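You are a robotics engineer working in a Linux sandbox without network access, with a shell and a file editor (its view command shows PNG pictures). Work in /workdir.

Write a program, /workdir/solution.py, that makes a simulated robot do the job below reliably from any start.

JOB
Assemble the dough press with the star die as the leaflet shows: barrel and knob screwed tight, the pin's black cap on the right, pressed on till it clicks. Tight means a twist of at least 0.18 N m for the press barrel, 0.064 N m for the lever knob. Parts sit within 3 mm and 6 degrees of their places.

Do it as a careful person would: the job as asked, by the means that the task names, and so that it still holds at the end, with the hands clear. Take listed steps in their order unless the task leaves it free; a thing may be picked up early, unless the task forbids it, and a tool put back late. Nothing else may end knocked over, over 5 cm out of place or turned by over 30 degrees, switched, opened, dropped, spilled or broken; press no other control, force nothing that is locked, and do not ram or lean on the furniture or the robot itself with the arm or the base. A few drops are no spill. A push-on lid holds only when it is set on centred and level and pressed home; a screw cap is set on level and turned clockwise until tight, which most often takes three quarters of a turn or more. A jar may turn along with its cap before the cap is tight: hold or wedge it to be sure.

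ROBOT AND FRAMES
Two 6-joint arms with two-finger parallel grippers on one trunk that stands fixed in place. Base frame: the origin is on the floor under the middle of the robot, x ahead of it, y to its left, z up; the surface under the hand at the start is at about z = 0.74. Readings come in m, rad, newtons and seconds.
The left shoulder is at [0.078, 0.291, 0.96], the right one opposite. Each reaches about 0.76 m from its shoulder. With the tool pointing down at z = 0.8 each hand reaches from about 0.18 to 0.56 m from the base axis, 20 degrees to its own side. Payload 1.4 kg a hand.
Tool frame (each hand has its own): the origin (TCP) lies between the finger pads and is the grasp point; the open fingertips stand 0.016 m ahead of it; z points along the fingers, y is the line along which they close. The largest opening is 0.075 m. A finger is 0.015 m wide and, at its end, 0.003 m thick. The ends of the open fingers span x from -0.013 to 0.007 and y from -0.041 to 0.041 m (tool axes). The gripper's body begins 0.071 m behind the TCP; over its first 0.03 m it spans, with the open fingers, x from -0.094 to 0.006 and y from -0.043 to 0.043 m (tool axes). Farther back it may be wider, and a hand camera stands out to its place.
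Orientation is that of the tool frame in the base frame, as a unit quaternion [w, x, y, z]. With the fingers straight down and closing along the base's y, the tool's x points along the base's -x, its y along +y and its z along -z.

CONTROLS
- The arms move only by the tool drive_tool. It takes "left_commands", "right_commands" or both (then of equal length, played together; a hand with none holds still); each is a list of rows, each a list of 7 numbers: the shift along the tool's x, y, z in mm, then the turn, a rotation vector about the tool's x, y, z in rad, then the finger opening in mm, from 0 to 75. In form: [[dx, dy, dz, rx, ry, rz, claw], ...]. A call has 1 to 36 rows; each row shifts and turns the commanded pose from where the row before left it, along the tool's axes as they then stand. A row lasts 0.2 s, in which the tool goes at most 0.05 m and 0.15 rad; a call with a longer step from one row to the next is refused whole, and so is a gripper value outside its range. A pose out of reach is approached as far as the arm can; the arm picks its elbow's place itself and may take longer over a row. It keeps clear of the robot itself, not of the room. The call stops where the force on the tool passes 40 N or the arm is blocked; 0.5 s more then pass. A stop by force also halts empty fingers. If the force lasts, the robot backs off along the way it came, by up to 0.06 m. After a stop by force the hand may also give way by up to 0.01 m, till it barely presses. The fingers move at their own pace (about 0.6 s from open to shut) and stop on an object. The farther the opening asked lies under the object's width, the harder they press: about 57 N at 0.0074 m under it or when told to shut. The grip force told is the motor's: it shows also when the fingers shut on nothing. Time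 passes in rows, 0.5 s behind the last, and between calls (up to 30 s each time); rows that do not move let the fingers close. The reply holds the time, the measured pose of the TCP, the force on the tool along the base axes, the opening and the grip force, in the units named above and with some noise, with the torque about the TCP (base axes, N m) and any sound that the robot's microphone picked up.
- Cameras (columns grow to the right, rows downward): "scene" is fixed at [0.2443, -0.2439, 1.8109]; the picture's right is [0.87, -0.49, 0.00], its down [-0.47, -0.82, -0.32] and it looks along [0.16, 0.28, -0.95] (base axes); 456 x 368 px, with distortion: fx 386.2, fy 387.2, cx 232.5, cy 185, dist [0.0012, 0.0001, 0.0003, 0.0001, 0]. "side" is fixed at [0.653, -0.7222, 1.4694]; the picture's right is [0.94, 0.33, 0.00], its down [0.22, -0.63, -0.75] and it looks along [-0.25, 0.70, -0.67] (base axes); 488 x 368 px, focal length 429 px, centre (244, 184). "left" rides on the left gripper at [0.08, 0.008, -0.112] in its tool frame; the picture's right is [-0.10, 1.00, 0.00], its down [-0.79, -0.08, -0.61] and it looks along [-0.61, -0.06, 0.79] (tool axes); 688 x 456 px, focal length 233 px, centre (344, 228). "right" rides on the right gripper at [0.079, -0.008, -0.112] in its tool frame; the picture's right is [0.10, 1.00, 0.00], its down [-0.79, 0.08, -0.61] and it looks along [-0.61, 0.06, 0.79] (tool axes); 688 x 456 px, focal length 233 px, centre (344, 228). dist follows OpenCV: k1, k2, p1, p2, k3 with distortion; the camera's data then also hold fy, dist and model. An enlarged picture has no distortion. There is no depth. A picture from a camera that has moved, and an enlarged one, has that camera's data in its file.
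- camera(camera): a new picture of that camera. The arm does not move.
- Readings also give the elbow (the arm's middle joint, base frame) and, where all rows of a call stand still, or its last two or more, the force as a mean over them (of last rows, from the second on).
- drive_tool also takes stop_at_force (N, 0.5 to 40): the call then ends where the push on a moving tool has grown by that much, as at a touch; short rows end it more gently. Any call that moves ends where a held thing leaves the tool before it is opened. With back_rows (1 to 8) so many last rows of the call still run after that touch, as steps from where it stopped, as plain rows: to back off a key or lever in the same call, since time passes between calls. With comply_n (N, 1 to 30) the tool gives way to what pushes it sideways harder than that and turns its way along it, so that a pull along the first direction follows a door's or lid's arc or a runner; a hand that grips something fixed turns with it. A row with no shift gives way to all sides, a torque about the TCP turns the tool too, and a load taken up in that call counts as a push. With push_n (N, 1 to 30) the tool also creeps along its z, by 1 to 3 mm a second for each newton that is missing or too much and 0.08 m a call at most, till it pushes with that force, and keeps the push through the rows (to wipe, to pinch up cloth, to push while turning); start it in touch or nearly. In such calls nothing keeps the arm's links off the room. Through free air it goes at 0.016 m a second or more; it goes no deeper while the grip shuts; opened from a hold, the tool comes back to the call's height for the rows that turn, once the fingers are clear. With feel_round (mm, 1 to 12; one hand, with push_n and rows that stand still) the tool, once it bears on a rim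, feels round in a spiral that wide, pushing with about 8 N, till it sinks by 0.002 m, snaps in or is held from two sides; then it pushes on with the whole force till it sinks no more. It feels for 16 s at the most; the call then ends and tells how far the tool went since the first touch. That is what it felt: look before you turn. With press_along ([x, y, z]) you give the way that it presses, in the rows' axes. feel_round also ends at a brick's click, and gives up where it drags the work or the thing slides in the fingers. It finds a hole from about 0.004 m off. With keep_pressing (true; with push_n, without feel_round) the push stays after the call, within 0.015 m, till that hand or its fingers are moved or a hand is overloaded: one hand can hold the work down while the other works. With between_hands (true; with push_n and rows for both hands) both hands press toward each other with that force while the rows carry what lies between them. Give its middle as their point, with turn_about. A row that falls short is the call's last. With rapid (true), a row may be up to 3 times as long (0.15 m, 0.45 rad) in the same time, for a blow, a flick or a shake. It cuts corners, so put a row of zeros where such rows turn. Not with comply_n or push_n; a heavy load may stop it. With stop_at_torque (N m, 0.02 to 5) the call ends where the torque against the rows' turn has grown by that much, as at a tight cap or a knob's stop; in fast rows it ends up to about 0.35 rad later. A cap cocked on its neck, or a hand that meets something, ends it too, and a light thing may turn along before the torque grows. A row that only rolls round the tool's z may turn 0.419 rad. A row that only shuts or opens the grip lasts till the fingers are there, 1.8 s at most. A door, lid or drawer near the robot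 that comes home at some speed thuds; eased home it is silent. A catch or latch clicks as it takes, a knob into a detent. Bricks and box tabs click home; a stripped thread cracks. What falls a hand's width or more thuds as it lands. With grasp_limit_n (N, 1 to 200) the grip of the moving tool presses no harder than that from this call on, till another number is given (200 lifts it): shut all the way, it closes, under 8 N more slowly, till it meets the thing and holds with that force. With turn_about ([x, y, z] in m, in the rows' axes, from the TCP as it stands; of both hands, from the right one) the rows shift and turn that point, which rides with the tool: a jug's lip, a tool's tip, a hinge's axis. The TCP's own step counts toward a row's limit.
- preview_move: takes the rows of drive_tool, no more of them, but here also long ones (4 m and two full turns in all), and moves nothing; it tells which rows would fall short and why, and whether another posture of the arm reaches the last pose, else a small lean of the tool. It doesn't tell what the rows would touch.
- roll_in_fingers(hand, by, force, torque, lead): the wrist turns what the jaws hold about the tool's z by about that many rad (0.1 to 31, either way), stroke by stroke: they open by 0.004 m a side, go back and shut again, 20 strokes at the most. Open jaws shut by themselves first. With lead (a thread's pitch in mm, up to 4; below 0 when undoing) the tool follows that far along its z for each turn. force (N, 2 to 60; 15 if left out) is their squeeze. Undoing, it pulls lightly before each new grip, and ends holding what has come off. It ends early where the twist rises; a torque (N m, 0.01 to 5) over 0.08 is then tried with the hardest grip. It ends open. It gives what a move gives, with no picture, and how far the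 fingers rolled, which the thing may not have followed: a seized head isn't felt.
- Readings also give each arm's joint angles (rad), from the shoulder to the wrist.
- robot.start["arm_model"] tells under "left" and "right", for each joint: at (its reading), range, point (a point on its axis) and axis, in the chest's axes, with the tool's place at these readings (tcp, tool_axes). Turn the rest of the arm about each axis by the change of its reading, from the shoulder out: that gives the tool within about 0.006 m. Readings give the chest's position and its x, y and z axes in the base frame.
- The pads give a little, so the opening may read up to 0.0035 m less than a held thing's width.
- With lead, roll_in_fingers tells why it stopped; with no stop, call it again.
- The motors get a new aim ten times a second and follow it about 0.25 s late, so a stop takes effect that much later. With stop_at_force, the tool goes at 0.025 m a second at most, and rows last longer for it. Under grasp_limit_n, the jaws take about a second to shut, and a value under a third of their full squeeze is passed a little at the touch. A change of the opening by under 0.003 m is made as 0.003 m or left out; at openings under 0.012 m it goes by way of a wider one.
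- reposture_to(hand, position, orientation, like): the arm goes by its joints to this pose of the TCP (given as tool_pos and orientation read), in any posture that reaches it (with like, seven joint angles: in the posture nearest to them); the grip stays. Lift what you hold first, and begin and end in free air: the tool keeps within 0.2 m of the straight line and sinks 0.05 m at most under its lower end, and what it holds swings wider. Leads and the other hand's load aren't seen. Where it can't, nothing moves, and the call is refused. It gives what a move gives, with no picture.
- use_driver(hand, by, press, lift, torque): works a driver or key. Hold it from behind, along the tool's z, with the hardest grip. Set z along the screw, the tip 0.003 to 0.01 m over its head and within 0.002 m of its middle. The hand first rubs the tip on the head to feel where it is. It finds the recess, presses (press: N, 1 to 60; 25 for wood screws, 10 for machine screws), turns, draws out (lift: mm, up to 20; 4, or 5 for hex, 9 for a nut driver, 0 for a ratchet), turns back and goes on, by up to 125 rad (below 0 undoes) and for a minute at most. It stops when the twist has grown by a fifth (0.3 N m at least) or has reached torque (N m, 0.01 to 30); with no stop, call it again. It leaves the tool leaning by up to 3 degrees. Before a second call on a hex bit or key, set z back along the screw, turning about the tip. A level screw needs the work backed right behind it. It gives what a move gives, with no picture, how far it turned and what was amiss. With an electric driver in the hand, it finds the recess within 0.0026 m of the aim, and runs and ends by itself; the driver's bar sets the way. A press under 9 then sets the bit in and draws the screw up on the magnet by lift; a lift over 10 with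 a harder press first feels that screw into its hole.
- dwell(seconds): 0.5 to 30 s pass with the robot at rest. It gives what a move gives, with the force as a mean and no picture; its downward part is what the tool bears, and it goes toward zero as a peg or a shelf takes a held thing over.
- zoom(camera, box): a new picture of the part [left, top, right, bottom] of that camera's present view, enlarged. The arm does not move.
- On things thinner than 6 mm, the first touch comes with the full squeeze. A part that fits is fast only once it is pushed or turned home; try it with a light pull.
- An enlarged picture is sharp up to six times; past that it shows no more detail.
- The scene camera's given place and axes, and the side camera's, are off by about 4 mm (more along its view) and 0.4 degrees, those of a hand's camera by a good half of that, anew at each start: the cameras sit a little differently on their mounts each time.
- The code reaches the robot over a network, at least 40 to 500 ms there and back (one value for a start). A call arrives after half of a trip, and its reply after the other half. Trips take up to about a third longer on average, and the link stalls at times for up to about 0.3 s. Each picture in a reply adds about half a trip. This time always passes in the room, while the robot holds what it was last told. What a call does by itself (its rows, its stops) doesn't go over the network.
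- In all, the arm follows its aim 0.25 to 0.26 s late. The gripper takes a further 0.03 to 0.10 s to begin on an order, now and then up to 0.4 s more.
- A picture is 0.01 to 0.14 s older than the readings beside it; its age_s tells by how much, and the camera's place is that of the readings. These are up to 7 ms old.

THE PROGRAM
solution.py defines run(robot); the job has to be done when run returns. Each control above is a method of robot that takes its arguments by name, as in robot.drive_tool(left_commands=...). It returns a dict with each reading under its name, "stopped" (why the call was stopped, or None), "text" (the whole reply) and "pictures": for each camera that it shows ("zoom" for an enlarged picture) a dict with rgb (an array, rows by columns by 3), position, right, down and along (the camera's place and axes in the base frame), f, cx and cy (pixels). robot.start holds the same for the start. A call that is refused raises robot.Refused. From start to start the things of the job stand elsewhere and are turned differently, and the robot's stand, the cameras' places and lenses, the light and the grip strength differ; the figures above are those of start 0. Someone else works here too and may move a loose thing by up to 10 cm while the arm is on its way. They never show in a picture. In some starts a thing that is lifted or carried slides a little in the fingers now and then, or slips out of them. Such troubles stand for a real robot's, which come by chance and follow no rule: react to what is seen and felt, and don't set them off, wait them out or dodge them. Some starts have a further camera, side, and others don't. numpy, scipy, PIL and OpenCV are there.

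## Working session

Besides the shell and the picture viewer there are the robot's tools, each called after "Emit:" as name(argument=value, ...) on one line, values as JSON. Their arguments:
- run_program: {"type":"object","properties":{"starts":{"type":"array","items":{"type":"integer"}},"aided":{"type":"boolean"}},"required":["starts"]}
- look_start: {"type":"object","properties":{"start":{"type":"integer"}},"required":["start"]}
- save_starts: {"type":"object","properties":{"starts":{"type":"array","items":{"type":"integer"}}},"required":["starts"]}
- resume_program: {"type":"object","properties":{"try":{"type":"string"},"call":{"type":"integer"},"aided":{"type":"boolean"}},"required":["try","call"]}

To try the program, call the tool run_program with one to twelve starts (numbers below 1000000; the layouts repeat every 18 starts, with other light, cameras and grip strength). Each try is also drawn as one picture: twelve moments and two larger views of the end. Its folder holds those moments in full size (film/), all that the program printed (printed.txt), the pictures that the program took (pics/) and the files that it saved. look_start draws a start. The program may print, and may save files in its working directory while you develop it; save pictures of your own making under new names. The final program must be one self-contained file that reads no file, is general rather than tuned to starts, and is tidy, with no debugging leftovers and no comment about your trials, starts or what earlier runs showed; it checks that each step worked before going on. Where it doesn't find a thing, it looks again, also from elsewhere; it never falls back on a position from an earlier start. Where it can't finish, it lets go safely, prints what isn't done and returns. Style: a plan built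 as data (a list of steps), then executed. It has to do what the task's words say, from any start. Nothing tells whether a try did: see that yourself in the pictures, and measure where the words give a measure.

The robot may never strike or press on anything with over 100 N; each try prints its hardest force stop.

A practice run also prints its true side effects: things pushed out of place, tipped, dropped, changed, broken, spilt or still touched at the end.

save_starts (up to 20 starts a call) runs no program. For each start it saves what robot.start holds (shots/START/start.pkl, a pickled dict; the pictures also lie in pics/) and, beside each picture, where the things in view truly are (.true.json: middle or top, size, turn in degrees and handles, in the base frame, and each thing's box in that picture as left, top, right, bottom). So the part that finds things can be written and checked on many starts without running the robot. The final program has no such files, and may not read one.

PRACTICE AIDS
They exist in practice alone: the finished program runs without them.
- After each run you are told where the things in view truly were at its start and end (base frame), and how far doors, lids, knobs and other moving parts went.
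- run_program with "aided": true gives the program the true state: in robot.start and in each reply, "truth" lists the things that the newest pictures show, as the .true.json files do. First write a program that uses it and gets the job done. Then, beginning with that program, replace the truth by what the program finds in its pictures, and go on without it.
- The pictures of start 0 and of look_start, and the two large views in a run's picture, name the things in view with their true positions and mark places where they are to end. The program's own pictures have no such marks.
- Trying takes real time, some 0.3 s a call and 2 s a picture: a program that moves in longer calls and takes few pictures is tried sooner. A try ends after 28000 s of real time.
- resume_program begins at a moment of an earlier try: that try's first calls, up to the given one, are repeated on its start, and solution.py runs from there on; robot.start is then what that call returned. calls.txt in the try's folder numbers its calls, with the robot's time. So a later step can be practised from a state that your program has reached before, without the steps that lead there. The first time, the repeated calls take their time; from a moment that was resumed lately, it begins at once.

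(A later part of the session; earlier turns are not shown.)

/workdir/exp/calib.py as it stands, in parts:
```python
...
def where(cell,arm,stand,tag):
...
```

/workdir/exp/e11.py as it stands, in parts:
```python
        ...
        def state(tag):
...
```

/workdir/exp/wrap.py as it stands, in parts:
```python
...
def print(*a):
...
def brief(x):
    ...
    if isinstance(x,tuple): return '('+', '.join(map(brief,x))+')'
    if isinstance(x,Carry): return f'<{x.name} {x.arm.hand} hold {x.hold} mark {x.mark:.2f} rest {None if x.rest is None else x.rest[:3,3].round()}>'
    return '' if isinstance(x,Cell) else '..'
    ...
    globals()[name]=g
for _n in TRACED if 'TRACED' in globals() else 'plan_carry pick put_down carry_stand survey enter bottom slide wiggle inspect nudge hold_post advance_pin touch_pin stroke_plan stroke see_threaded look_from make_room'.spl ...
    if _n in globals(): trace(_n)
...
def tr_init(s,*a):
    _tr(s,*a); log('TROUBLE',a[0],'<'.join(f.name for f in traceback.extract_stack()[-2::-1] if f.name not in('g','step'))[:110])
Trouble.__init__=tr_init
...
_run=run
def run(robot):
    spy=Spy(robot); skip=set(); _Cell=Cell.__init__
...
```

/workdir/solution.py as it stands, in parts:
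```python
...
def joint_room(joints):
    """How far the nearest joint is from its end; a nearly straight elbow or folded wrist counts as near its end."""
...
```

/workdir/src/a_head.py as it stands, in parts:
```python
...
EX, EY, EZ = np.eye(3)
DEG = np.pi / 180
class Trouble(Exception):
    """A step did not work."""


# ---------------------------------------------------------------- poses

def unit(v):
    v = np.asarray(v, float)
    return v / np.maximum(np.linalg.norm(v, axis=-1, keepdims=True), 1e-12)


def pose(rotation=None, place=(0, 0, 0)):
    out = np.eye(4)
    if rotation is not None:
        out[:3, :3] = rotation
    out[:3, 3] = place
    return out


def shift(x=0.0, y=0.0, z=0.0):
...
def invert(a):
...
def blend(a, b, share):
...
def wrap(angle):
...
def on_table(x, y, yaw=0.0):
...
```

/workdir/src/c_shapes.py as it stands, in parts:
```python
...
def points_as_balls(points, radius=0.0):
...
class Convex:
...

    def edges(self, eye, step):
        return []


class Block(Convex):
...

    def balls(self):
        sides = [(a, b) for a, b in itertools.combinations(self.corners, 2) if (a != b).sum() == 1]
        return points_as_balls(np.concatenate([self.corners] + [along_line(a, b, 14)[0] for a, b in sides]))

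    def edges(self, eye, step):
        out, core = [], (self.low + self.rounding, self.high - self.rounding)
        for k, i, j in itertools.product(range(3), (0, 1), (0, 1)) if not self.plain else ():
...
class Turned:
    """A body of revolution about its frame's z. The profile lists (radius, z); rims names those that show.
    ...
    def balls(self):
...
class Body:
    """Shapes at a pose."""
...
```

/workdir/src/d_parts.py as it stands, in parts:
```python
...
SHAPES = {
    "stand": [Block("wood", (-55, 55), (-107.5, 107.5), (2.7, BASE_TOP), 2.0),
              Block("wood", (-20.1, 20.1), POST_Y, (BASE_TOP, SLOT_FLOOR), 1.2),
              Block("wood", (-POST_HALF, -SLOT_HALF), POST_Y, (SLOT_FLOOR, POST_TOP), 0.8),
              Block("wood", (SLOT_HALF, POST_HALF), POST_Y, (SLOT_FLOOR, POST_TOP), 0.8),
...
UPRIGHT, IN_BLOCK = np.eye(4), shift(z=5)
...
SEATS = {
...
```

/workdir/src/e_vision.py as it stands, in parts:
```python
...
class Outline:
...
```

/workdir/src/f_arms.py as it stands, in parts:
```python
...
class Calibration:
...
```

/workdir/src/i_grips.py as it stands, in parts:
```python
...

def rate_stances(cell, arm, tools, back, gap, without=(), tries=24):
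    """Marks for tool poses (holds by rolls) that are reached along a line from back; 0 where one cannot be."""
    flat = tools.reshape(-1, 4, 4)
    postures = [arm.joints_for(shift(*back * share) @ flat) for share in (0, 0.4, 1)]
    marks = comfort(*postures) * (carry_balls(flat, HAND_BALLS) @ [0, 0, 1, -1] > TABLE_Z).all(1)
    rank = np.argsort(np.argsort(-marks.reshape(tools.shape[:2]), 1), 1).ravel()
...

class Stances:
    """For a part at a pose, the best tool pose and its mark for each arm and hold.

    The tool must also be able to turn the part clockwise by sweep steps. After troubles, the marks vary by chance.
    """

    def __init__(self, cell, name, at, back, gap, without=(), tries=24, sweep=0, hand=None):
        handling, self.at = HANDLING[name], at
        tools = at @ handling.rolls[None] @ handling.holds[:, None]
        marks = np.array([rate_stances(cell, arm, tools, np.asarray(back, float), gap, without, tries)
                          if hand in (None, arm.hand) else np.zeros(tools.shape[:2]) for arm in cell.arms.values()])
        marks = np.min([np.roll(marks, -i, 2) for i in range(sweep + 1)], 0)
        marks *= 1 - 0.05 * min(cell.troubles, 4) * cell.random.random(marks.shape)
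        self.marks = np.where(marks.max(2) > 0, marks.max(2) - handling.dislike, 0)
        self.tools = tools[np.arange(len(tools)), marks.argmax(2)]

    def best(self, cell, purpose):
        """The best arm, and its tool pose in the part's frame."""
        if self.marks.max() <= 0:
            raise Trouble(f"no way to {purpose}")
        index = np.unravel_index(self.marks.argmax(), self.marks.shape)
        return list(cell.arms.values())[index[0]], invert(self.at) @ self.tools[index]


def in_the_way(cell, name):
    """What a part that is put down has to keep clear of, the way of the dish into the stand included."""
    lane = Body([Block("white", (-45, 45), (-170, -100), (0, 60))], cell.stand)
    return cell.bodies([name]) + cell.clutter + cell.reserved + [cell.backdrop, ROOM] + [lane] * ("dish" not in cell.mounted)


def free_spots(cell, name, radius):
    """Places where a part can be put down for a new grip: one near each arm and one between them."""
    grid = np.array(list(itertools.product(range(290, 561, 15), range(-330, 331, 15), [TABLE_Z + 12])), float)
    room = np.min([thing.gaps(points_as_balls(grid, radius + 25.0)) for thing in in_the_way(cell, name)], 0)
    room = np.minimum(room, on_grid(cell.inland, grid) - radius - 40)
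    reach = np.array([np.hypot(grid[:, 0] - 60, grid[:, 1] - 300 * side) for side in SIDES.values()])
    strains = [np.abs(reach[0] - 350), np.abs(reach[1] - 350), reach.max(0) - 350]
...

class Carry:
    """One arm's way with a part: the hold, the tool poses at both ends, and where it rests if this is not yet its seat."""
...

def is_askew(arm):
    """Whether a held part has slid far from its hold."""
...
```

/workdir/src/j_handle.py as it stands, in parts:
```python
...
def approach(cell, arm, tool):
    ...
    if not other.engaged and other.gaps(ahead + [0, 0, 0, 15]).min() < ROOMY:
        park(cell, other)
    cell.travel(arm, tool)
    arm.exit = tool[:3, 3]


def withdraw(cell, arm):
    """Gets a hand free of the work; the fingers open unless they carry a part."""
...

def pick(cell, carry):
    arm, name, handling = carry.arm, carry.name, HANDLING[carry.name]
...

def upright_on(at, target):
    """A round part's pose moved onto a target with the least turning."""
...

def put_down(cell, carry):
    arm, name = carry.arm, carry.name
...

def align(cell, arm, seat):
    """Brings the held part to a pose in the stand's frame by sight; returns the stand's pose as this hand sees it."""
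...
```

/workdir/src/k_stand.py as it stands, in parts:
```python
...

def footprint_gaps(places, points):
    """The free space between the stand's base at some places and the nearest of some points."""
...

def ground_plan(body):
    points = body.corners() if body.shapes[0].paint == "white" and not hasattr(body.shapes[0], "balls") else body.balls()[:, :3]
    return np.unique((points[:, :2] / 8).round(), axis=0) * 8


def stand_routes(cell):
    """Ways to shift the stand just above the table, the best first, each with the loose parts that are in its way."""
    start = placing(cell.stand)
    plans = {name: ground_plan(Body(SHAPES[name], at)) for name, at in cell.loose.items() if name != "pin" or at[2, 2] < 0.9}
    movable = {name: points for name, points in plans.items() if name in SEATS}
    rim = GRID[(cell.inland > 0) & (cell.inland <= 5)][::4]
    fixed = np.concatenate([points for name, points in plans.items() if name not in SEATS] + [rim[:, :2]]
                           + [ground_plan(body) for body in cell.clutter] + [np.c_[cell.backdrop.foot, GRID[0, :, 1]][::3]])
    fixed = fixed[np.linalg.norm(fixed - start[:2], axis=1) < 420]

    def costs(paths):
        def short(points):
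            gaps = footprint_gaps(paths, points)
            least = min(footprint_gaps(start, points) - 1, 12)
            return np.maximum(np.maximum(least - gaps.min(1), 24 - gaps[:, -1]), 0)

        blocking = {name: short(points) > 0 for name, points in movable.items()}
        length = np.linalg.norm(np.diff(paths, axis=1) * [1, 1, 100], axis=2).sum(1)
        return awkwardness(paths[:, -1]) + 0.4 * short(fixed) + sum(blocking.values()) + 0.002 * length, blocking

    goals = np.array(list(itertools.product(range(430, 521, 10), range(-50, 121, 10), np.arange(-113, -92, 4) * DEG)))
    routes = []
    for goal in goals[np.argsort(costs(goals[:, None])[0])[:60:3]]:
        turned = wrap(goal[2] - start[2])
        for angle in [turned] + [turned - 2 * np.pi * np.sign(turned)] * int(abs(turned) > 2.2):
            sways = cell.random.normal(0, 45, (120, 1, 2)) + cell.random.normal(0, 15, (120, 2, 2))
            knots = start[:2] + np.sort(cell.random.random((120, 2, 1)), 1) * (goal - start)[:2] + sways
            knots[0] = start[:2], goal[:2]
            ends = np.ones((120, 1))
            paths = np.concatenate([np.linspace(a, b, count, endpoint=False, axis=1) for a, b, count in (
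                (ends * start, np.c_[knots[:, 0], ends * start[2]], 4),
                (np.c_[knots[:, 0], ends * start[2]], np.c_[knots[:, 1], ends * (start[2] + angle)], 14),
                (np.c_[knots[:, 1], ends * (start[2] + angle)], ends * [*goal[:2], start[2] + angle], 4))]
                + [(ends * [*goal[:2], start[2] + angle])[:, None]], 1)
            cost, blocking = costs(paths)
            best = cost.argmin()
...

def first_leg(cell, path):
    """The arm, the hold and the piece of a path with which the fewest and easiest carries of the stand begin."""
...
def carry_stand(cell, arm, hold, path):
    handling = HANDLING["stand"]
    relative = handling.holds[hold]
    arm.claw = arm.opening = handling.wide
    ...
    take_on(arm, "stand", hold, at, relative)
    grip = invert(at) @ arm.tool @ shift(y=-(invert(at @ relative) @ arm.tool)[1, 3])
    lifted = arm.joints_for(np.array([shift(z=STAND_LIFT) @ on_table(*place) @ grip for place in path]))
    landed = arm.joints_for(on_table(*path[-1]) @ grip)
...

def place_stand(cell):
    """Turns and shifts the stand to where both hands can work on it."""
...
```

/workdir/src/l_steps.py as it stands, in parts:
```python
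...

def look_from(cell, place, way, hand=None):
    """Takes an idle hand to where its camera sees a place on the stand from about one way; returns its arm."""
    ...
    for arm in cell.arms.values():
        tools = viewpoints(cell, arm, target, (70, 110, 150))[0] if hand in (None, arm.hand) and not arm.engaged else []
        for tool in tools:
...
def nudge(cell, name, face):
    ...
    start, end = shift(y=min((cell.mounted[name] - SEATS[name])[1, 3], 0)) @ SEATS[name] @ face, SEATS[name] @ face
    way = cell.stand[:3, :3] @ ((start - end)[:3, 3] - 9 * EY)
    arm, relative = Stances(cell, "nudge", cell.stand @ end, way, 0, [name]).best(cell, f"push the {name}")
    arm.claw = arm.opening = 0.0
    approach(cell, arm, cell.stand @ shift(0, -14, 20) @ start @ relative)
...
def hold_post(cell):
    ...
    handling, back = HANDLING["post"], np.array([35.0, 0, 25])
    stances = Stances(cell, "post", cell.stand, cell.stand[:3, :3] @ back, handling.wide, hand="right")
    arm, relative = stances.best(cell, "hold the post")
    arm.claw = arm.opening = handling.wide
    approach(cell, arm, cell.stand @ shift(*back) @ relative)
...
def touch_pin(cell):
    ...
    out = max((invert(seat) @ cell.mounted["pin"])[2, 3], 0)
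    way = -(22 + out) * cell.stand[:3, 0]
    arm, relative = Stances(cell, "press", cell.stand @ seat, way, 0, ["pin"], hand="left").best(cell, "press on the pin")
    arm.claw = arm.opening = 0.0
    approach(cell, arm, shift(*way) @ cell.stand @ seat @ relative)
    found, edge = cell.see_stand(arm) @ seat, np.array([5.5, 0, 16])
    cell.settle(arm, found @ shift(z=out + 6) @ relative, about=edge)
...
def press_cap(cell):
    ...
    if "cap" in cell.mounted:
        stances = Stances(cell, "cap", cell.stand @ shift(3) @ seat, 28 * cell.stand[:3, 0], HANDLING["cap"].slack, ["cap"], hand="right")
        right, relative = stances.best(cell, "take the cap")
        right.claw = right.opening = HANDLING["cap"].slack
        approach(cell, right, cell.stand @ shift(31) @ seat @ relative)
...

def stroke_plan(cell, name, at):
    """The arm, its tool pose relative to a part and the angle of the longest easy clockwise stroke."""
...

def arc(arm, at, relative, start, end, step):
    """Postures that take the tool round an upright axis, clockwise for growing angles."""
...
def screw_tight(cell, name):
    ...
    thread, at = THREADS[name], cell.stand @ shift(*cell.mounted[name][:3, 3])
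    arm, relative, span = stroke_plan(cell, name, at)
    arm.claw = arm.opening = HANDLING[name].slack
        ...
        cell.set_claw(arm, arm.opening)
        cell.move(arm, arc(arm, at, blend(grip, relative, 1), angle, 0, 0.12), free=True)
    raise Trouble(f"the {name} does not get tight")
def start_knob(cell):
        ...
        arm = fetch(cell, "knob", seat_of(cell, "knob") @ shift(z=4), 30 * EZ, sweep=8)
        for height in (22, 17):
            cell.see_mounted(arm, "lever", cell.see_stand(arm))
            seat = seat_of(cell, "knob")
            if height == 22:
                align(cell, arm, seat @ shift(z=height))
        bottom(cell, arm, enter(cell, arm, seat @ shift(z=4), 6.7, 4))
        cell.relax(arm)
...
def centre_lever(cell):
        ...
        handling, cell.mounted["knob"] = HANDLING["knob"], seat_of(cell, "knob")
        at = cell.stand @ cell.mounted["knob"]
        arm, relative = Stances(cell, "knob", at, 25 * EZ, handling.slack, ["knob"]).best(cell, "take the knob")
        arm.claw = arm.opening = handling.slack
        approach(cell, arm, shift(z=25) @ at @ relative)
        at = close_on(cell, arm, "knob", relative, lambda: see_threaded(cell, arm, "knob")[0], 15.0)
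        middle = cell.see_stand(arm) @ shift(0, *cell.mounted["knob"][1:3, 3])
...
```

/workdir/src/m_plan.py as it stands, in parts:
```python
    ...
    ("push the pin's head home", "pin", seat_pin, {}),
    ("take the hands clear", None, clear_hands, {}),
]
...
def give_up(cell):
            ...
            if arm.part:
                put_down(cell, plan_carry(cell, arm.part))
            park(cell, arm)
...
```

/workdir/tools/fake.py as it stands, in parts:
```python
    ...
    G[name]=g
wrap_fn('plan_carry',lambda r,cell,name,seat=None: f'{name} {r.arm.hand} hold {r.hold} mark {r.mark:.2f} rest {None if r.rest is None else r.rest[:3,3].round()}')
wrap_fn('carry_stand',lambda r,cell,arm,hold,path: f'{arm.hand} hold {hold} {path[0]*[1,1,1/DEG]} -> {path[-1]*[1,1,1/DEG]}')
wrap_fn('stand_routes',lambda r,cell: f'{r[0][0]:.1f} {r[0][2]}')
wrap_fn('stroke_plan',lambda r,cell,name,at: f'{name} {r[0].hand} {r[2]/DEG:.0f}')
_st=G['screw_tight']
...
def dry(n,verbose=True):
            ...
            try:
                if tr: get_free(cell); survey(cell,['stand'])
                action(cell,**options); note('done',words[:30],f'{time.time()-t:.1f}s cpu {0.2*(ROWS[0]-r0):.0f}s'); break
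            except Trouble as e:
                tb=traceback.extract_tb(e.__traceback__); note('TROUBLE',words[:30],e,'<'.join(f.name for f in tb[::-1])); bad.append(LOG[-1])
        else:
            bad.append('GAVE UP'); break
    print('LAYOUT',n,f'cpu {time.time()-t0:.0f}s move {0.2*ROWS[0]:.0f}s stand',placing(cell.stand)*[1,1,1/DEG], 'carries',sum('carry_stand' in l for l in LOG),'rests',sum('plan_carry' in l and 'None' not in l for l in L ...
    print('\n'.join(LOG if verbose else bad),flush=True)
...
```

View /workdir/runs/029_start6/film.png

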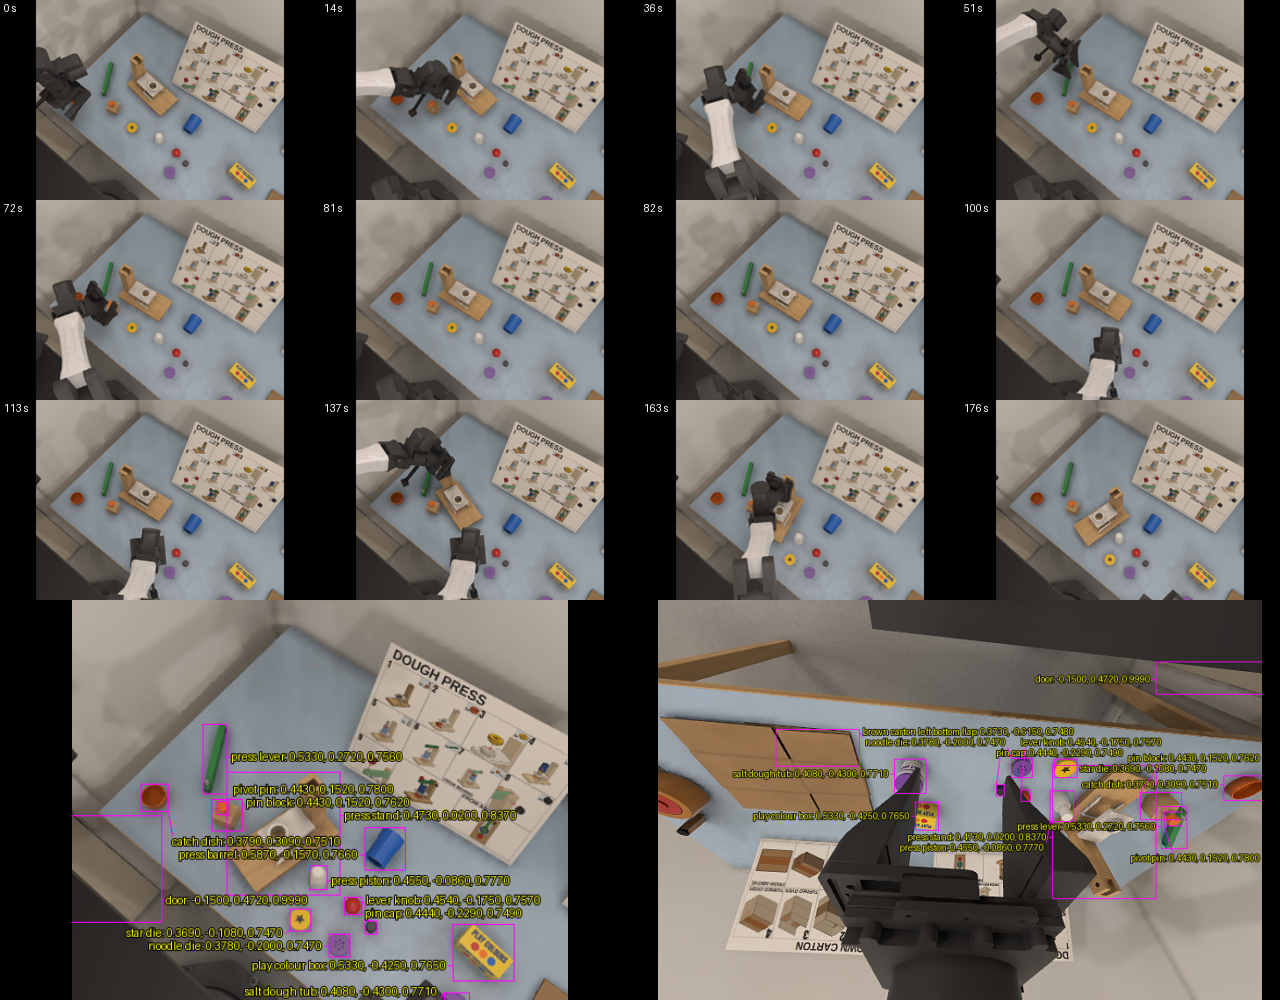

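```bash
cd /workdir && cat > /tmp/ed.py <<'EOF'
import sys
def sub(p,a,b,n=1):
    p='/workdir/src/'+p; s=open(p).read()
    assert s.count(a)>=1,(p,a)
    assert n==0 or s.count(a)==n,(p,a,s.count(a))
    open(p,'w').write(s.replace(a,b))
def between(p,a,b,new):
    p='/workdir/src/'+p; s=open(p).read(); i=s.index(a); j=s.index(b,i) if b else len(s)
    open(p,'w').write(s[:i]+new+s[j:])
EOF
cp /tmp/ed.py tools/ed.py; cd tools; python3 - <<'EOF'
from ed import *
sub('a_head.py','''    """A step did not work."""
''','''    """A step did not work."""


class NoWay(Trouble):
    """A planning function has found no way; it can be asked again when things stand otherwise."""

    def __init__(self, purpose, plan):
        super().__init__(f"no way to {purpose}")
        self.plan = plan


def planned(purpose, plan):
    result = plan()
    if result is None:
        raise NoWay(purpose, plan)
    return result
''')
sub('c_shapes.py','''    def edges(self, eye, step):
        return []
''','''    def balls(self):
        return points_as_balls(self.corners)

    def edges(self, eye, step):
        return []
''')
between('i_grips.py','class Stances:','def in_the_way','''class Stances:
    """For a part at a pose, the best tool pose and its mark for each arm and hold.

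    The tool must also be able to turn the part clockwise by sweep steps. After troubles, the marks vary by chance.
    """

    def __init__(self, cell, name, at, back, gap, without=(), tries=24, sweep=0, hand=None):
        handling, self.at = HANDLING[name], at
        tools = at @ handling.rolls[None] @ handling.holds[:, None]
        marks = np.array([rate_stances(cell, arm, tools, back, gap, without, tries)
                          if hand in (None, arm.hand) and arm.part in (None, name) else np.zeros(tools.shape[:2])
                          for arm in cell.arms.values()])
        marks = np.min([np.roll(marks, -i, 2) for i in range(sweep + 1)], 0)
        marks *= 1 - 0.05 * min(cell.troubles, 4) * cell.random.random(marks.shape)
        self.marks = np.where(marks.max(2) > 0, marks.max(2) - handling.dislike, 0)
        self.tools = tools[np.arange(len(tools)), marks.argmax(2)]


def stances_at_stand(cell, name, at, back, gap, **options):
    """The stances for a pose and a way back from it that are given in the stand's frame."""
    return Stances(cell, name, cell.stand @ at, cell.stand[:3, :3] @ back, gap, **options)


def best_stance(cell, purpose, name, at, back, gap, **options):
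    """The best arm for work at a pose in the stand's frame, and its tool pose relative to that one."""
    def plan():
        stances = stances_at_stand(cell, name, at, back, gap, **options)
        index = np.unravel_index(stances.marks.argmax(), stances.marks.shape)
        if stances.marks[index] <= 0:
            return None
        return list(cell.arms.values())[index[0]], invert(stances.at) @ stances.tools[index]

    return planned(purpose, plan)


''')
between('i_grips.py','class Carry:','def is_askew','''class Haul:
    """One arm's way with a part: the hold, the tool poses at both ends, and where it rests if this is not yet its seat."""

    def __init__(self, cell, name, start, end, marks, rest=None):
        index = np.unravel_index(marks.argmax(), marks.shape)
        self.name, self.arm, self.hold, self.mark = name, list(cell.arms.values())[index[0]], index[1], marks.max()
        self.start, self.end, self.rest = start.tools[index] if start else None, end.tools[index], rest


def plan_haul(cell, name, seat=None):
    """The next haul that brings a part to the stances at its seat, by way of up to two rests; with no seat, to any rest."""
    handling, holder = HANDLING[name], cell.holder(name)
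    if holder:
        start, first = None, np.outer([arm is holder for arm in cell.arms.values()], np.arange(len(handling.holds)) == holder.hold)
    elif name in cell.loose:
        start = Stances(cell, name, cell.loose[name], handling.lift * EZ, handling.wide)
        first = start.marks
    else:
        raise Trouble(f"the {name} is lost")
    hauls, onward = [], seat.marks * handling.proper if seat else np.ones(first.shape)
    if first.max() <= 0 or onward.max() <= 0:
        return None
    if seat:
        hauls.append(Haul(cell, name, start, seat, np.minimum(first, onward) * (0.1 if holder and is_askew(holder) else 1)))
        if hauls[0].mark > 0.4:
            return hauls[0]
    rests = resting_places(cell, name)
    for _ in range(2 if seat else 1):
        through = [np.minimum(rest.marks, np.minimum(rest.marks, onward).max()) * 0.75 for rest in rests]
        hauls += [Haul(cell, name, start, rest, np.minimum(first, marks), rest.at) for rest, marks in zip(rests, through)]
        onward = np.max(through + [onward], 0)
    return max((haul for haul in hauls if haul.mark > 0), key=lambda haul: haul.mark, default=None)


''')
sub('j_handle.py','''        park(cell, other)
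    cell.travel(arm, tool)''','''        try:
            park(cell, other)
        except Trouble:
            park(cell, arm)
            park(cell, other)
    cell.travel(arm, tool)''')
between('j_handle.py','def pick(','def upright_on','''def pick(cell, haul):
    arm, name, handling = haul.arm, haul.name, HANDLING[haul.name]
    relative = invert(cell.loose[name]) @ haul.start

    def see():
        cell.see_loose(arm, name)
        return cell.loose[name]

    arm.claw = arm.opening = handling.wide
    approach(cell, arm, shift(z=handling.lift) @ haul.start)
    take_on(arm, name, haul.hold, close_on(cell, arm, name, relative, see), relative)
    del cell.loose[name]
    arm.exit = None
    cell.move(arm, arm.line(shift(z=handling.lift) @ arm.tool, 5 if name == "pin" else 12))
    check_load(cell, arm)


''')
between('j_handle.py','def put_down(','def align','''def put_down(cell, haul):
    arm, name = haul.arm, haul.name
    approach(cell, arm, shift(z=HOVER) @ haul.end)
    cell.see_load(arm)
    cell.settle(arm, tool_for(arm, shift(z=4) @ haul.rest), within=2)
    cell.glide(arm, tool_for(arm, shift(z=-1.5) @ haul.rest), 2, free=False)
    cell.loose[name] = haul.rest
    let_go(cell, arm, HANDLING[name].wide)
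    cell.see_loose(arm, name)


def find(cell, name):
    """Makes sure that a part's place is known, and notes what else has been moved."""
    if not cell.holder(name):
        Scan(cell).update()
    if not cell.knows(name) or not cell.knows("stand"):
        survey(cell, ["stand", name])


def set_aside(cell, name):
    find(cell, name)
    haul = planned(f"put the {name} aside", lambda: plan_haul(cell, name))
    if not cell.holder(name):
        pick(cell, haul)
    put_down(cell, haul)


def empty_hands(cell):
    for arm in cell.arms.values():
        if arm.part:
            set_aside(cell, arm.part)


def fetch(cell, name, seat, back, **options):
    """Brings a part to where it stands back from its seat (both in the stand's frame); returns the arm that has it."""
    def plan():
        return plan_haul(cell, name, stances_at_stand(cell, name, seat, back, HANDLING[name].slack, without=[name], **options))

    for _ in range(5):
        find(cell, name)
        haul = planned(f"take the {name}", plan)
        if not cell.holder(name):
            pick(cell, haul)
            if is_askew(haul.arm):
                continue
        if haul.rest is None:
            approach(cell, haul.arm, shift(*cell.stand[:3, :3] @ back) @ haul.end)
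            return haul.arm
        put_down(cell, haul)
    raise Trouble(f"the {name} could not be fetched")


''')
between('k_stand.py','def ground_plan','def first_leg','''def ground_plan(body):
    return np.unique((body.balls()[:, :2] / 8).round(), axis=0) * 8


def works_with_stand_at(cell, place, plan):
    now = cell.calibration.state[42:].copy()
    cell.calibration.state[42:] = place
    works = plan() is not None
    cell.calibration.state[42:] = now
    return works


def stand_routes(cell, plan):
    """Ways to shift the stand just above the table, the best first, each with the loose parts that are in its way.

    Given a planning function, they end only where that finds a way.
    """
    start = placing(cell.stand)
    plans = {name: ground_plan(Body(SHAPES[name], at)) for name, at in cell.loose.items() if name != "pin" or at[2, 2] < 0.9}
    movable = {name: points for name, points in plans.items() if name in SEATS}
    rim = GRID[(cell.inland > 0) & (cell.inland <= 5)][::4]
    fixed = np.concatenate([points for name, points in plans.items() if name not in SEATS] + [rim[:, :2]]
                           + [ground_plan(body) for body in cell.clutter] + [np.c_[cell.backdrop.foot, GRID[0, :, 1]][::3]])
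    fixed = fixed[np.linalg.norm(fixed - start[:2], axis=1) < 420]

    def costs(paths):
        def short(points):
            gaps = footprint_gaps(paths, points)
            least = min(footprint_gaps(start, points) - 1, 12)
            return np.maximum(np.maximum(least - gaps.min(1), 24 - gaps[:, -1]), 0)

        blocking = {name: short(points) > 0 for name, points in movable.items()}
        length = np.linalg.norm(np.diff(paths, axis=1) * [1, 1, 100], axis=2).sum(1)
        return discomfort(cell, paths[:, -1]) + 0.4 * short(fixed) + sum(blocking.values()) + 0.002 * length, blocking

    goals = np.array(list(itertools.product(range(430, 521, 10), range(-50, 121, 10), np.arange(-113, -92, 4) * DEG)))
    goals = goals[np.argsort(costs(goals[:, None])[0])]
    goals = itertools.islice((goal for goal in goals[:600:13] if works_with_stand_at(cell, goal, plan)), 4) if plan else goals[:60:3]
    routes = []
    for goal in goals:
        turned = wrap(goal[2] - start[2])
        for angle in [turned, turned - 2 * np.pi * np.sign(turned)] if abs(turned) > 2.2 else [turned]:
            paths = swerving_paths(cell, start, np.r_[goal[:2], start[2] + angle])
            cost, blocking = costs(paths)
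            best = cost.argmin()
            routes.append((cost[best], paths[best], [name for name in blocking if blocking[name][best]]))
    return sorted(routes, key=lambda route: route[0])


def swerving_paths(cell, start, goal, count=120):
    """Random paths between two places of the stand: a shift, a shift with the turn, and another shift."""
    knots = start + np.sort(cell.random.random((count, 2, 1)), 1) * (goal - start)
    knots += cell.random.normal(0, 45, (count, 1, 3)) + cell.random.normal(0, 15, (count, 2, 3))
    knots[0], knots[..., 2] = (start, goal), (start[2], goal[2])
    corners = np.broadcast_arrays(start, knots[:, 0], knots[:, 1], goal)
    pieces = [np.linspace(a, b, steps + 1, axis=1)[:, 1:] for a, b, steps in zip(corners, corners[1:], (4, 14, 4))]
    return np.concatenate([corners[0][:, None]] + pieces, 1)


''')
sub('k_stand.py','''def footprint_gaps(''','''def discomfort(cell, places):
    """The awkwardness of some places of the stand, with more where it crowds tall things or has them before its front."""
    cost = awkwardness(places)
    for name, weight in (("pin", 2.0), ("barrel", 0.8), ("piston", 0.5)):
        if name in cell.loose:
            middle = Body(SHAPES[name], cell.loose[name]).corners().mean(0)
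            x, y = np.moveaxis(middle[:2] - places[..., :2], -1, 0)
            cos, sin = np.cos(places[..., 2]), np.sin(places[..., 2])
            for spot, radius in (((0, -160), 110), ((0, 60), 150)):
                cost = cost + 3 * weight * np.maximum(1 - np.hypot(cos * x + sin * y - spot[0], cos * y - sin * x - spot[1]) / radius, 0)
    return cost


def footprint_gaps(''')
between('k_stand.py','def place_stand',None,'''def place_stand(cell, plan=None, bearable=1.0):
    """Turns and shifts the stand to where both hands can work on it, and where a planning function finds a way."""
    for _ in range(10):
        find(cell, "stand")
        now = discomfort(cell, placing(cell.stand)) if not plan or plan() else np.inf
        routes = stand_routes(cell, plan) if now > bearable else []
        if not routes or now < min(discomfort(cell, routes[0][1][-1]) + 0.5, routes[0][0] + 1):
            return
        if any(arm.part for arm in cell.arms.values()):
            empty_hands(cell)
            continue
        legs = ((first_leg(cell, path), path, blocking) for _, path, blocking in routes[:8])
        leg, path, blocking = next((found for found in legs if found[0]), (None, None, None))
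        if leg is None:
            raise Trouble("no way to carry the stand")
        if blocking:
            clear_away(cell, blocking[0], [Body(SHAPES["stand"][:1], on_table(*place)) for place in path[::2]])
        else:
            carry_stand(cell, *leg)
    raise Trouble("the stand does not get to a good place")


def clear_away(cell, name, spaces):
    cell.reserved = spaces
    try:
        set_aside(cell, name)
    finally:
        cell.reserved = []


def make_room(cell, plan):
    """Moves whatever keeps a planning function from finding a way: a held part, a loose one or the stand."""
    empty_hands(cell)
    if plan():
        return
    for name, at in [(name, at) for name, at in cell.loose.items() if name in SEATS]:
        cell.loose[name] = shift(z=-1000) @ at
        helps = plan()
        cell.loose[name] = at
        if helps:
            clear_away(cell, name, [Body([Turned("white", [(0, 0), (70, 0), (70, 60), (0, 60)])], on_table(*at[:2, 3]))])
            return
    place_stand(cell, plan)
''')
sub('l_steps.py','''    way = cell.stand[:3, :3] @ ((start - end)[:3, 3] - 9 * EY)
    arm, relative = Stances(cell, "nudge", cell.stand @ end, way, 0, [name]).best(cell, f"push the {name}")
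''','''    arm, relative = best_stance(cell, f"push the {name}", "nudge", end, (start - end)[:3, 3] - 9 * EY, 0, without=[name])
''')
sub('l_steps.py','''    stances = Stances(cell, "post", cell.stand, cell.stand[:3, :3] @ back, handling.wide, hand="right")
    arm, relative = stances.best(cell, "hold the post")
''','''    arm, relative = best_stance(cell, "hold the post", "post", UPRIGHT, back, handling.wide, hand="right")
''')
sub('l_steps.py','''    way = -(22 + out) * cell.stand[:3, 0]
    arm, relative = Stances(cell, "press", cell.stand @ seat, way, 0, ["pin"], hand="left").best(cell, "press on the pin")
    arm.claw = arm.opening = 0.0
    approach(cell, arm, shift(*way) @ cell.stand @ seat @ relative)
''','''    arm, relative = best_stance(cell, "press on the pin", "press", seat, -(22 + out) * EX, 0, without=["pin"], hand="left")
    arm.claw = arm.opening = 0.0
    approach(cell, arm, cell.stand @ shift(-22 - out) @ seat @ relative)
''')
sub('l_steps.py','''        stances = Stances(cell, "cap", cell.stand @ shift(3) @ seat, 28 * cell.stand[:3, 0], HANDLING["cap"].slack, ["cap"], hand="right")
        right, relative = stances.best(cell, "take the cap")
''','''        right, relative = best_stance(cell, "take the cap", "cap", shift(3) @ seat, 28 * EX, HANDLING["cap"].slack,
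                                      without=["cap"], hand="right")
''')
sub('l_steps.py','''        at = cell.stand @ cell.mounted["knob"]
        arm, relative = Stances(cell, "knob", at, 25 * EZ, handling.slack, ["knob"]).best(cell, "take the knob")
        arm.claw = arm.opening = handling.slack
        approach(cell, arm, shift(z=25) @ at @ relative)
        at = close_on(''','''        arm, relative = best_stance(cell, "take the knob", "knob", cell.mounted["knob"], 25 * EZ, handling.slack, without=["knob"])
        arm.claw = arm.opening = handling.slack
        approach(cell, arm, cell.stand @ shift(z=25) @ cell.mounted["knob"] @ relative)
        close_on(''')
sub('l_steps.py','''        for height in (22, 17):
            cell.see_mounted(arm, "lever", cell.see_stand(arm))
            seat = seat_of(cell, "knob")
            if height == 22:
                align(cell, arm, seat @ shift(z=height))
''','''        align(cell, arm, seat_of(cell, "knob") @ shift(z=22))
        cell.see_mounted(arm, "lever", cell.see_stand(arm))
        seat = seat_of(cell, "knob")
''')
sub('l_steps.py','''        grip = invert(at) @ arm.tool
        angle''','''        angle''')
sub('l_steps.py','blend(grip, relative, 1)','relative')
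between('l_steps.py','def stroke_plan','def arc(','''def stroke_plan(cell, name):
    """The arm, its tool pose relative to a part and the angle of the longest easy clockwise stroke."""
    handling, at, best = HANDLING[name], cell.stand @ shift(*cell.mounted[name][:3, 3]), (0, None)
    tools = at @ ROLLS[None] @ handling.holds[:, None]
    for arm in (arm for arm in cell.arms.values() if not arm.part):
        marks = rate_stances(cell, arm, tools, 12 * EZ, handling.slack, [name])
        marks *= 1 - 0.05 * min(cell.troubles, 4) * cell.random.random((len(marks), 1))
        for count in range(4, 12):
            runs = np.min([np.roll(marks, -i, 1) for i in range(count)], 0)
            runs = np.where(runs > 0, runs + 0.05 * count - 2 * handling.dislike[:, None], 0)
            hold, first = np.unravel_index(runs.argmax(), runs.shape)
            if runs.max() > best[0]:
                best = runs.max(), (arm, invert(at) @ tools[hold, first], (count - 1) * 15 * DEG)
    return best[1]


''')
sub('l_steps.py','arm, relative, span = stroke_plan(cell, name, at)','arm, relative, span = planned(f"turn the {name}", lambda: stroke_plan(cell, name))')
sub('l_steps.py','if hand in (None, arm.hand) and not arm.engaged else []','if not arm.part and not arm.engaged else []')
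sub('l_steps.py','def look_from(cell, place, way, hand=None):','def look_from(cell, place, way):')
sub('m_plan.py','put_down(cell, plan_carry(cell, arm.part))','set_aside(cell, arm.part)')
sub('m_plan.py','''    ("take the hands clear"''','''    ("see that the dish is still at its stop", "dish", slide_dish, {}),
    ("take the hands clear"''')
between('m_plan.py','def run(robot)',None,'''def recover(cell, trouble):
    get_free(cell)
    survey(cell, ["stand"])
    if isinstance(trouble, NoWay):
        make_room(cell, trouble.plan)
    elif cell.mounted:
        place_stand(cell, bearable=5.0)


def run(robot):
    cell, troubles, todo, setback = Cell(robot), [0] * len(PLAN), list(range(len(PLAN))), None
    while todo and troubles[todo[0]] < TRIES:
        words, part, action, options = PLAN[todo[0]]
        cell.troubles = troubles[todo[0]]
        try:
            if setback:
                recover(cell, setback)
            action(cell, **options)
            print(f"done: {words}")
            todo, setback = todo[1:], None
        except (Trouble, robot.Refused) as trouble:
            print(f"trouble with '{words}': {trouble}")
            troubles[todo[0]] += 1
            undone = [i for i in range(todo[0]) if PLAN[i][1] and (PLAN[i][1] not in cell.mounted or PLAN[i][1] in cell.doubted)]
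            todo, setback = sorted({*undone, *todo}), trouble
            cell.doubted.clear()
    if todo:
        give_up(cell)
        print("not done: " + "; ".join(PLAN[i][0] for i in todo))
''')
EOF
sed -i "s/wrap_fn('plan_carry',lambda r,cell,name,seat=None: f'/wrap_fn('plan_haul',lambda r,cell,name,seat=None: r and f'/; s/plan_carry' in l/plan_haul' in l/; s/lambda r,cell: f'{r\[0\]\[0\]:.1f}/lambda r,cell,plan: r and f'{r[0][0]:.1f}/; s/lambda r,cell,name,at: f/lambda r,cell,name: r and f/; s/if tr: get_free(cell); survey(cell,\['stand'\])/if tr: recover(cell,last)/; s/tb=traceback.extract_tb/last=e; tb=traceback.extract_tb/" fake.py
sed -i "s/isinstance(x,Carry)/isinstance(x,Haul)/; s/'plan_carry pick/'plan_haul pick/; s/if f.name not in('g','step'))\[:110\]/if f.name not in('g','step','run','planned') and f.name[0] not in '_<')/" ../exp/wrap.py
export OMP_NUM_THREADS=1 OPENBLAS_NUM_THREADS=1; (timeout 550 python3 fake.py -q 0 1 2 3 4 5 6 7 8 > /tmp/f1.txt 2>&1 &) ; timeout 550 python3 fake.py -q 9 10 11 12 13 14 15 16 17 > /tmp/f2.txt 2>&1; sleep 10; cat /tmp/f1.txt /tmp/f2.txt | grep -v '^$'
```

```text
LAYOUT 0 cpu 14s move 494s stand [484.63  67.5  -89.71] carries 0 rests 1
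LAYOUT 1 cpu 16s move 528s stand [ 460.   40. -105.] carries 2 rests 1
LAYOUT 2 cpu 15s move 491s stand [ 500.   10. -105.] carries 1 rests 1
LAYOUT 3 cpu 14s move 528s stand [480.  40. -97.] carries 2 rests 1
LAYOUT 4 cpu 19s move 521s stand [503.68 141.11 -93.38] carries 0 rests 3
LAYOUT 5 cpu 16s move 492s stand [ 450.   60. -105.] carries 1 rests 1
LAYOUT 6 cpu 12s move 505s stand [ 480.   30. -101.] carries 2 rests 1
LAYOUT 7 cpu 13s move 477s stand [ 470.  110. -101.] carries 1 rests 1
LAYOUT 8 cpu 14s move 483s stand [480.  20. -97.] carries 1 rests 1
LAYOUT 9 cpu 15s move 514s stand [ 490.  120. -113.] carries 1 rests 2
LAYOUT 10 cpu 16s move 516s stand [ 500.   10. -109.] carries 1 rests 2
LAYOUT 11 cpu 18s move 508s stand [ 450.   40. -105.] carries 1 rests 2
LAYOUT 12 cpu 23s move 562s stand [ 430.   40. -109.] carries 2 rests 2
LAYOUT 13 cpu 17s move 512s stand [ 470.  -40. -105.] carries 1 rests 2
LAYOUT 14 cpu 20s move 560s stand [ 500.  110. -101.] carries 3 rests 2
LAYOUT 15 cpu 13s move 473s stand [ 480.   40. -105.] carries 1 rests 1
LAYOUT 16 cpu 56s move 174s stand [ 500.  -20. -101.] carries 2 rests 1
TROUBLE set the barrel on the neck no way to take the barrel planned<fetch<drop_in<dry
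TROUBLE set the barrel on the neck no way to take the barrel planned<fetch<drop_in<dry
TROUBLE set the barrel on the neck no way to take the barrel planned<fetch<drop_in<dry
TROUBLE set the barrel on the neck no way to take the barrel planned<fetch<drop_in<dry
GAVE UP
LAYOUT 17 cpu 18s move 534s stand [ 470.  100. -105.] carries 1 rests 2
TROUBLE press the cap on from the righ no free way for the right arm route<route<travel<approach<pick<fetch<press_cap<dry
```

```bash
cd /workdir/tools; export OMP_NUM_THREADS=1 OPENBLAS_NUM_THREADS=1; cat > t19.py <<'EOF'
from fake import *
np.set_printoptions(linewidth=220)
cell=make(16); at=cell.loose['barrel']; print(at.round(2), cell.backdrop.foot[60:75])
h=HANDLING['barrel']; tools=at@h.rolls[None]@h.holds[:,None]; flat=tools.reshape(-1,4,4)
arm=cell.arms['right']
j=arm.joints_for(flat); j2=arm.joints_for(shift(z=45)@flat); room=np.minimum(joint_room(j),joint_room(j2))
ok=np.flatnonzero(room>-0.05); a,b=cell.clearance(arm,j[ok],h.wide,alone=True)
for i,aa,bb in zip(ok,a,b):
    if aa>-6 and bb>-4: print(divmod(i,24),'room %.2f'%room[i],'around %.1f above %.1f'%(aa,bb),'z axis',flat[i][:3,2],j[i])
EOF
python3 t19.py | head -40
```

```text
[[   0.01   -0.96   -0.28  637.26]
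 [  -0.05   -0.28    0.96 -183.95]
 [  -1.      0.     -0.05  767.33]
 [   0.      0.      0.      1.  ]] [722. 722. 722. 722. 727. 727. 727. 727. 727. 727. 727. 727. 727. 727. 727.]
(np.int64(12), np.int64(2)) room 0.20 around 3.6 above -3.5 z axis [ 0.57 -0.4  -0.72] [ 0.52  1.31 -0.71  0.58 -0.68 -1.34]
(np.int64(13), np.int64(2)) room 0.29 around 5.2 above -3.8 z axis [ 0.56 -0.24 -0.79] [ 0.48  1.18 -0.5   0.44 -0.49 -1.4 ]
(np.int64(14), np.int64(2)) room 0.36 around 5.3 above -3.8 z axis [ 0.53 -0.07 -0.84] [ 0.44  1.09 -0.37  0.35 -0.29 -1.46]
(np.int64(15), np.int64(1)) room -0.00 around 5.2 above 3.8 z axis [ 0.26  0.02 -0.96] [ 0.38  1.32 -0.97  0.96 -0.07 -1.49]
(np.int64(15), np.int64(2)) room 0.39 around 5.2 above -3.5 z axis [ 0.49  0.1  -0.86] [ 0.38  1.03 -0.29  0.31 -0.09 -1.51]
(np.int64(16), np.int64(1)) room 0.04 around 5.3 above 3.2 z axis [ 0.21  0.19 -0.96] [ 0.32  1.27 -0.9   0.94  0.11 -1.55]
(np.int64(17), np.int64(1)) room 0.02 around 5.3 above 2.3 z axis [ 0.15  0.35 -0.92] [ 0.26  1.28 -0.92  0.96  0.3  -1.6 ]
(np.int64(21), np.int64(14)) room 0.38 around 5.3 above -0.1 z axis [ 0.57 -0.4  -0.72] [ 0.4   1.03 -0.3   0.37 -0.62  1.66]
(np.int64(22), np.int64(14)) room 0.31 around 5.3 above -0.6 z axis [ 0.56 -0.54 -0.63] [ 0.45  1.11 -0.42  0.49 -0.82  1.75]
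(np.int64(33), np.int64(2)) room 0.21 around 5.3 above 1.7 z axis [ 0.57 -0.4  -0.72] [ 0.52  1.28 -0.67  0.57 -0.68 -1.34]
(np.int64(34), np.int64(2)) room 0.31 around 5.3 above 2.0 z axis [ 0.56 -0.24 -0.79] [ 0.48  1.15 -0.46  0.43 -0.49 -1.41]
(np.int64(35), np.int64(2)) room 0.37 around 5.3 above 2.3 z axis [ 0.53 -0.07 -0.84] [ 0.43  1.06 -0.34  0.35 -0.29 -1.46]
(np.int64(36), np.int64(1)) room 0.01 around 5.3 above 10.8 z axis [ 0.26  0.02 -0.96] [ 0.37  1.29 -0.93  0.96 -0.07 -1.5 ]
(np.int64(36), np.int64(2)) room 0.40 around 5.3 above 2.8 z axis [ 0.49  0.1  -0.86] [ 0.37  1.   -0.26  0.31 -0.09 -1.52]
(np.int64(36), np.int64(3)) room 0.52 around 5.3 above -3.7 z axis [ 0.69  0.16 -0.71] [ 0.38  0.93  0.09 -0.23 -0.11 -1.54]
(np.int64(37), np.int64(1)) room 0.04 around 5.3 above 10.1 z axis [ 0.21  0.19 -0.96] [ 0.31  1.25 -0.88  0.94  0.12 -1.56]
(np.int64(37), np.int64(2)) room 0.42 around 5.3 above 2.2 z axis [ 0.44  0.26 -0.86] [ 0.31  0.98 -0.23  0.3   0.11 -1.57]
(np.int64(38), np.int64(1)) room 0.02 around 5.3 above 8.9 z axis [ 0.15  0.35 -0.92] [ 0.25  1.26 -0.91  0.97  0.31 -1.61]
(np.int64(38), np.int64(2)) room 0.41 around 5.3 above 1.2 z axis [ 0.37  0.42 -0.83] [ 0.25  0.98 -0.24  0.33  0.32 -1.63]
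(np.int64(39), np.int64(2)) room 0.36 around 5.3 above 0.4 z axis [ 0.29  0.56 -0.78] [ 0.19  1.01 -0.3   0.4   0.52 -1.7 ]
(np.int64(40), np.int64(2)) room 0.28 around 5.3 above -0.3 z axis [ 0.2   0.69 -0.7 ] [ 0.13  1.09 -0.42  0.51  0.72 -1.78]
(np.int64(41), np.int64(2)) room 0.16 around 5.2 above -0.7 z axis [ 0.1  0.8 -0.6] [ 0.08  1.21 -0.63  0.72  0.9  -1.9 ]
```

```bash
cd /workdir/tools; python3 - <<'EOF'
from ed import *
sub('k_stand.py','''        if blocking:
            clear_away''','''        blocking += [name for name in SEATS if name in cell.loose and is_cut_off(cell, name, path[-1])]
        if blocking:
            clear_away''')
sub('k_stand.py','''def stand_routes(''','''def is_cut_off(cell, name, place):
    """Whether a loose part can be taken now, but not with the stand at another place."""
    def can_take():
        return pick_stances(cell, name).marks.max() > 0.3

    return can_take() and not works_with_stand_at(cell, place, can_take)


def stand_routes(''')
sub('k_stand.py','works = plan() is not None','works = bool(plan())')
sub('i_grips.py','''        start = Stances(cell, name, cell.loose[name], handling.lift * EZ, handling.wide)
''','''        start = pick_stances(cell, name)
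''')
sub('i_grips.py','''def stances_at_stand(''','''def pick_stances(cell, name):
    return Stances(cell, name, cell.loose[name], HANDLING[name].lift * EZ, HANDLING[name].wide)


def stances_at_stand(''')
EOF
export OMP_NUM_THREADS=1 OPENBLAS_NUM_THREADS=1; python3 fake.py 16 | head -24;  python3 fake.py 17 | grep -B6 -A6 TROUB
```

```text
LAYOUT 16 cpu 60s move 176s stand [ 500.  -20. -101.] carries 2 rests 1
done find the stand and the parts 0.0s cpu 6s
done measure the hands against the  0.2s cpu 23s
   stand_routes 3.3 ['die'] 0.7s
   plan_haul die right hold 5 mark 0.64 rest [ 410. -300.  740.] 0.2s
   stand_routes 2.3 [] 0.7s
   carry_stand left hold 14 [612.52  81.73  -1.31] -> [572.33  45.39 -36.91] 0.4s
   stand_routes 2.2 [] 0.7s
   carry_stand right hold 34 [572.33  45.39 -36.91] -> [ 500.  -20. -101.] 0.2s
   stand_routes 1.9 [] 0.7s
done set the stand where both hands 9.2s cpu 66s
   plan_haul dish left hold 9 mark 0.68 rest None 0.1s
done slide the dish under the shelf 0.9s cpu 41s
   plan_haul die right hold 6 mark 0.78 rest None 0.1s
done lay the star die on the neck 0.5s cpu 26s
   plan_haul None 0.0s
TROUBLE set the barrel on the neck no way to take the barrel planned<fetch<drop_in<dry
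   plan_haul None 0.0s
   plan_haul None 0.0s
   plan_haul None 0.0s
   plan_haul None 0.0s
   plan_haul None 0.0s
   plan_haul None 0.0s
   plan_haul None 0.0s
```

```bash
cd /workdir/tools; export OMP_NUM_THREADS=1 OPENBLAS_NUM_THREADS=1; cat > t19.py <<'EOF'
from fake import *
np.set_printoptions(linewidth=220)
cell=make(16); at=cell.loose['barrel']
print(pick_stances(cell,'barrel').marks.max(1))
h=HANDLING['barrel']; arm=cell.arms['right']
for hold in (33,34,35,36,37,38):
    t=at@h.rolls[2]@h.holds[hold]
    j=arm.joints_for(np.array([shift(z=z)@t for z in (0,18,45)])); print(hold,joint_room(j),cell.clearance(arm,j,h.wide,alone=True))
EOF
python3 t19.py
```

```text
[0. 0.]
33 [0.22 0.22 0.21] (array([ 5.25, -1.97,  7.02]), array([ 1.74, 19.74, 46.74]))
34 [0.32 0.32 0.31] (array([ 5.26, -1.87,  7.28]), array([ 1.97, 19.97, 46.97]))
35 [0.38 0.38 0.37] (array([ 5.26, -1.7 ,  7.71]), array([ 2.3, 20.3, 47.3]))
36 [0.42 0.42 0.4 ] (array([ 5.27, -1.45,  8.3 ]), array([ 2.79, 20.79, 47.79]))
37 [0.44 0.43 0.42] (array([ 5.25, -1.96,  7.04]), array([ 2.23, 20.23, 47.23]))
38 [0.43 0.42 0.41] (array([ 5.27, -2.36,  5.97]), array([ 1.2, 19.2, 46.2]))
```

```bash
cd /workdir/tools; python3 - <<'EOF'
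from ed import *
sub('i_grips.py','''    postures = [arm.joints_for(shift(*back * share) @ flat) for share in (0, 0.4, 1)]
''','''    postures = [arm.joints_for(backed(flat, back * share) if gap else shift(*back * share) @ flat) for share in (0, 0.4, 1)]
''')
sub('i_grips.py','''def rate_stances(''','''def backed(tools, back):
    """Tool poses that stand back by a vector, less its part along the line on which the fingers close."""
    out, closing = tools.copy(), tools[..., :3, 1]
    out[..., :3, 3] += back - (closing @ back)[..., None] * closing
    return out


def rate_stances(''')
sub('j_handle.py','approach(cell, arm, shift(z=handling.lift) @ haul.start)','approach(cell, arm, backed(haul.start, handling.lift * EZ))')
sub('j_handle.py','approach(cell, arm, shift(z=HOVER) @ haul.end)','approach(cell, arm, backed(haul.end, HOVER * EZ))')
EOF
export OMP_NUM_THREADS=1 OPENBLAS_NUM_THREADS=1; python3 fake.py 16 | head -24;  for i in 17; do python3 fake.py -q $i ; done; ./dev.sh 99
```

```text
LAYOUT 16 cpu 21s move 515s stand [ 500.  -20. -101.] carries 2 rests 2
done find the stand and the parts 0.0s cpu 6s
done measure the hands against the  0.3s cpu 23s
   stand_routes 3.3 ['die'] 0.7s
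   plan_haul die right hold 5 mark 0.64 rest [ 410. -300.  740.] 0.3s
   stand_routes 2.3 [] 0.8s
   carry_stand left hold 14 [612.52  81.73  -1.31] -> [572.33  45.39 -36.91] 0.2s
   stand_routes 2.2 [] 0.8s
   carry_stand right hold 34 [572.33  45.39 -36.91] -> [ 500.  -20. -101.] 0.2s
   stand_routes 1.9 [] 0.7s
done set the stand where both hands 9.8s cpu 66s
   plan_haul dish left hold 9 mark 0.68 rest None 0.1s
done slide the dish under the shelf 0.8s cpu 40s
   plan_haul die right hold 6 mark 0.78 rest None 0.1s
done lay the star die on the neck 0.5s cpu 26s
   plan_haul barrel right hold 37 mark 0.42 rest [ 375. -300.  767.] 2.6s
   plan_haul barrel right hold 14 mark 0.60 rest None 0.1s
done set the barrel on the neck 5.6s cpu 46s
   stroke_plan barrel right 105 0.2s
done screw the barrel tight 1.0s cpu 63s
   plan_haul piston right hold 4 mark 0.74 rest None 0.2s
done put the piston in the barrel 0.5s cpu 24s
   plan_haul lever left hold 38 mark 0.57 rest None 0.0s
done lay the lever in the slot 0.3s cpu 31s
LAYOUT 17 cpu 21s move 528s stand [ 470.  100. -105.] carries 1 rests 2
TROUBLE press the cap on from the righ no free way for the right arm route<route<travel<approach<pick<fetch<press_cap<dry
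```

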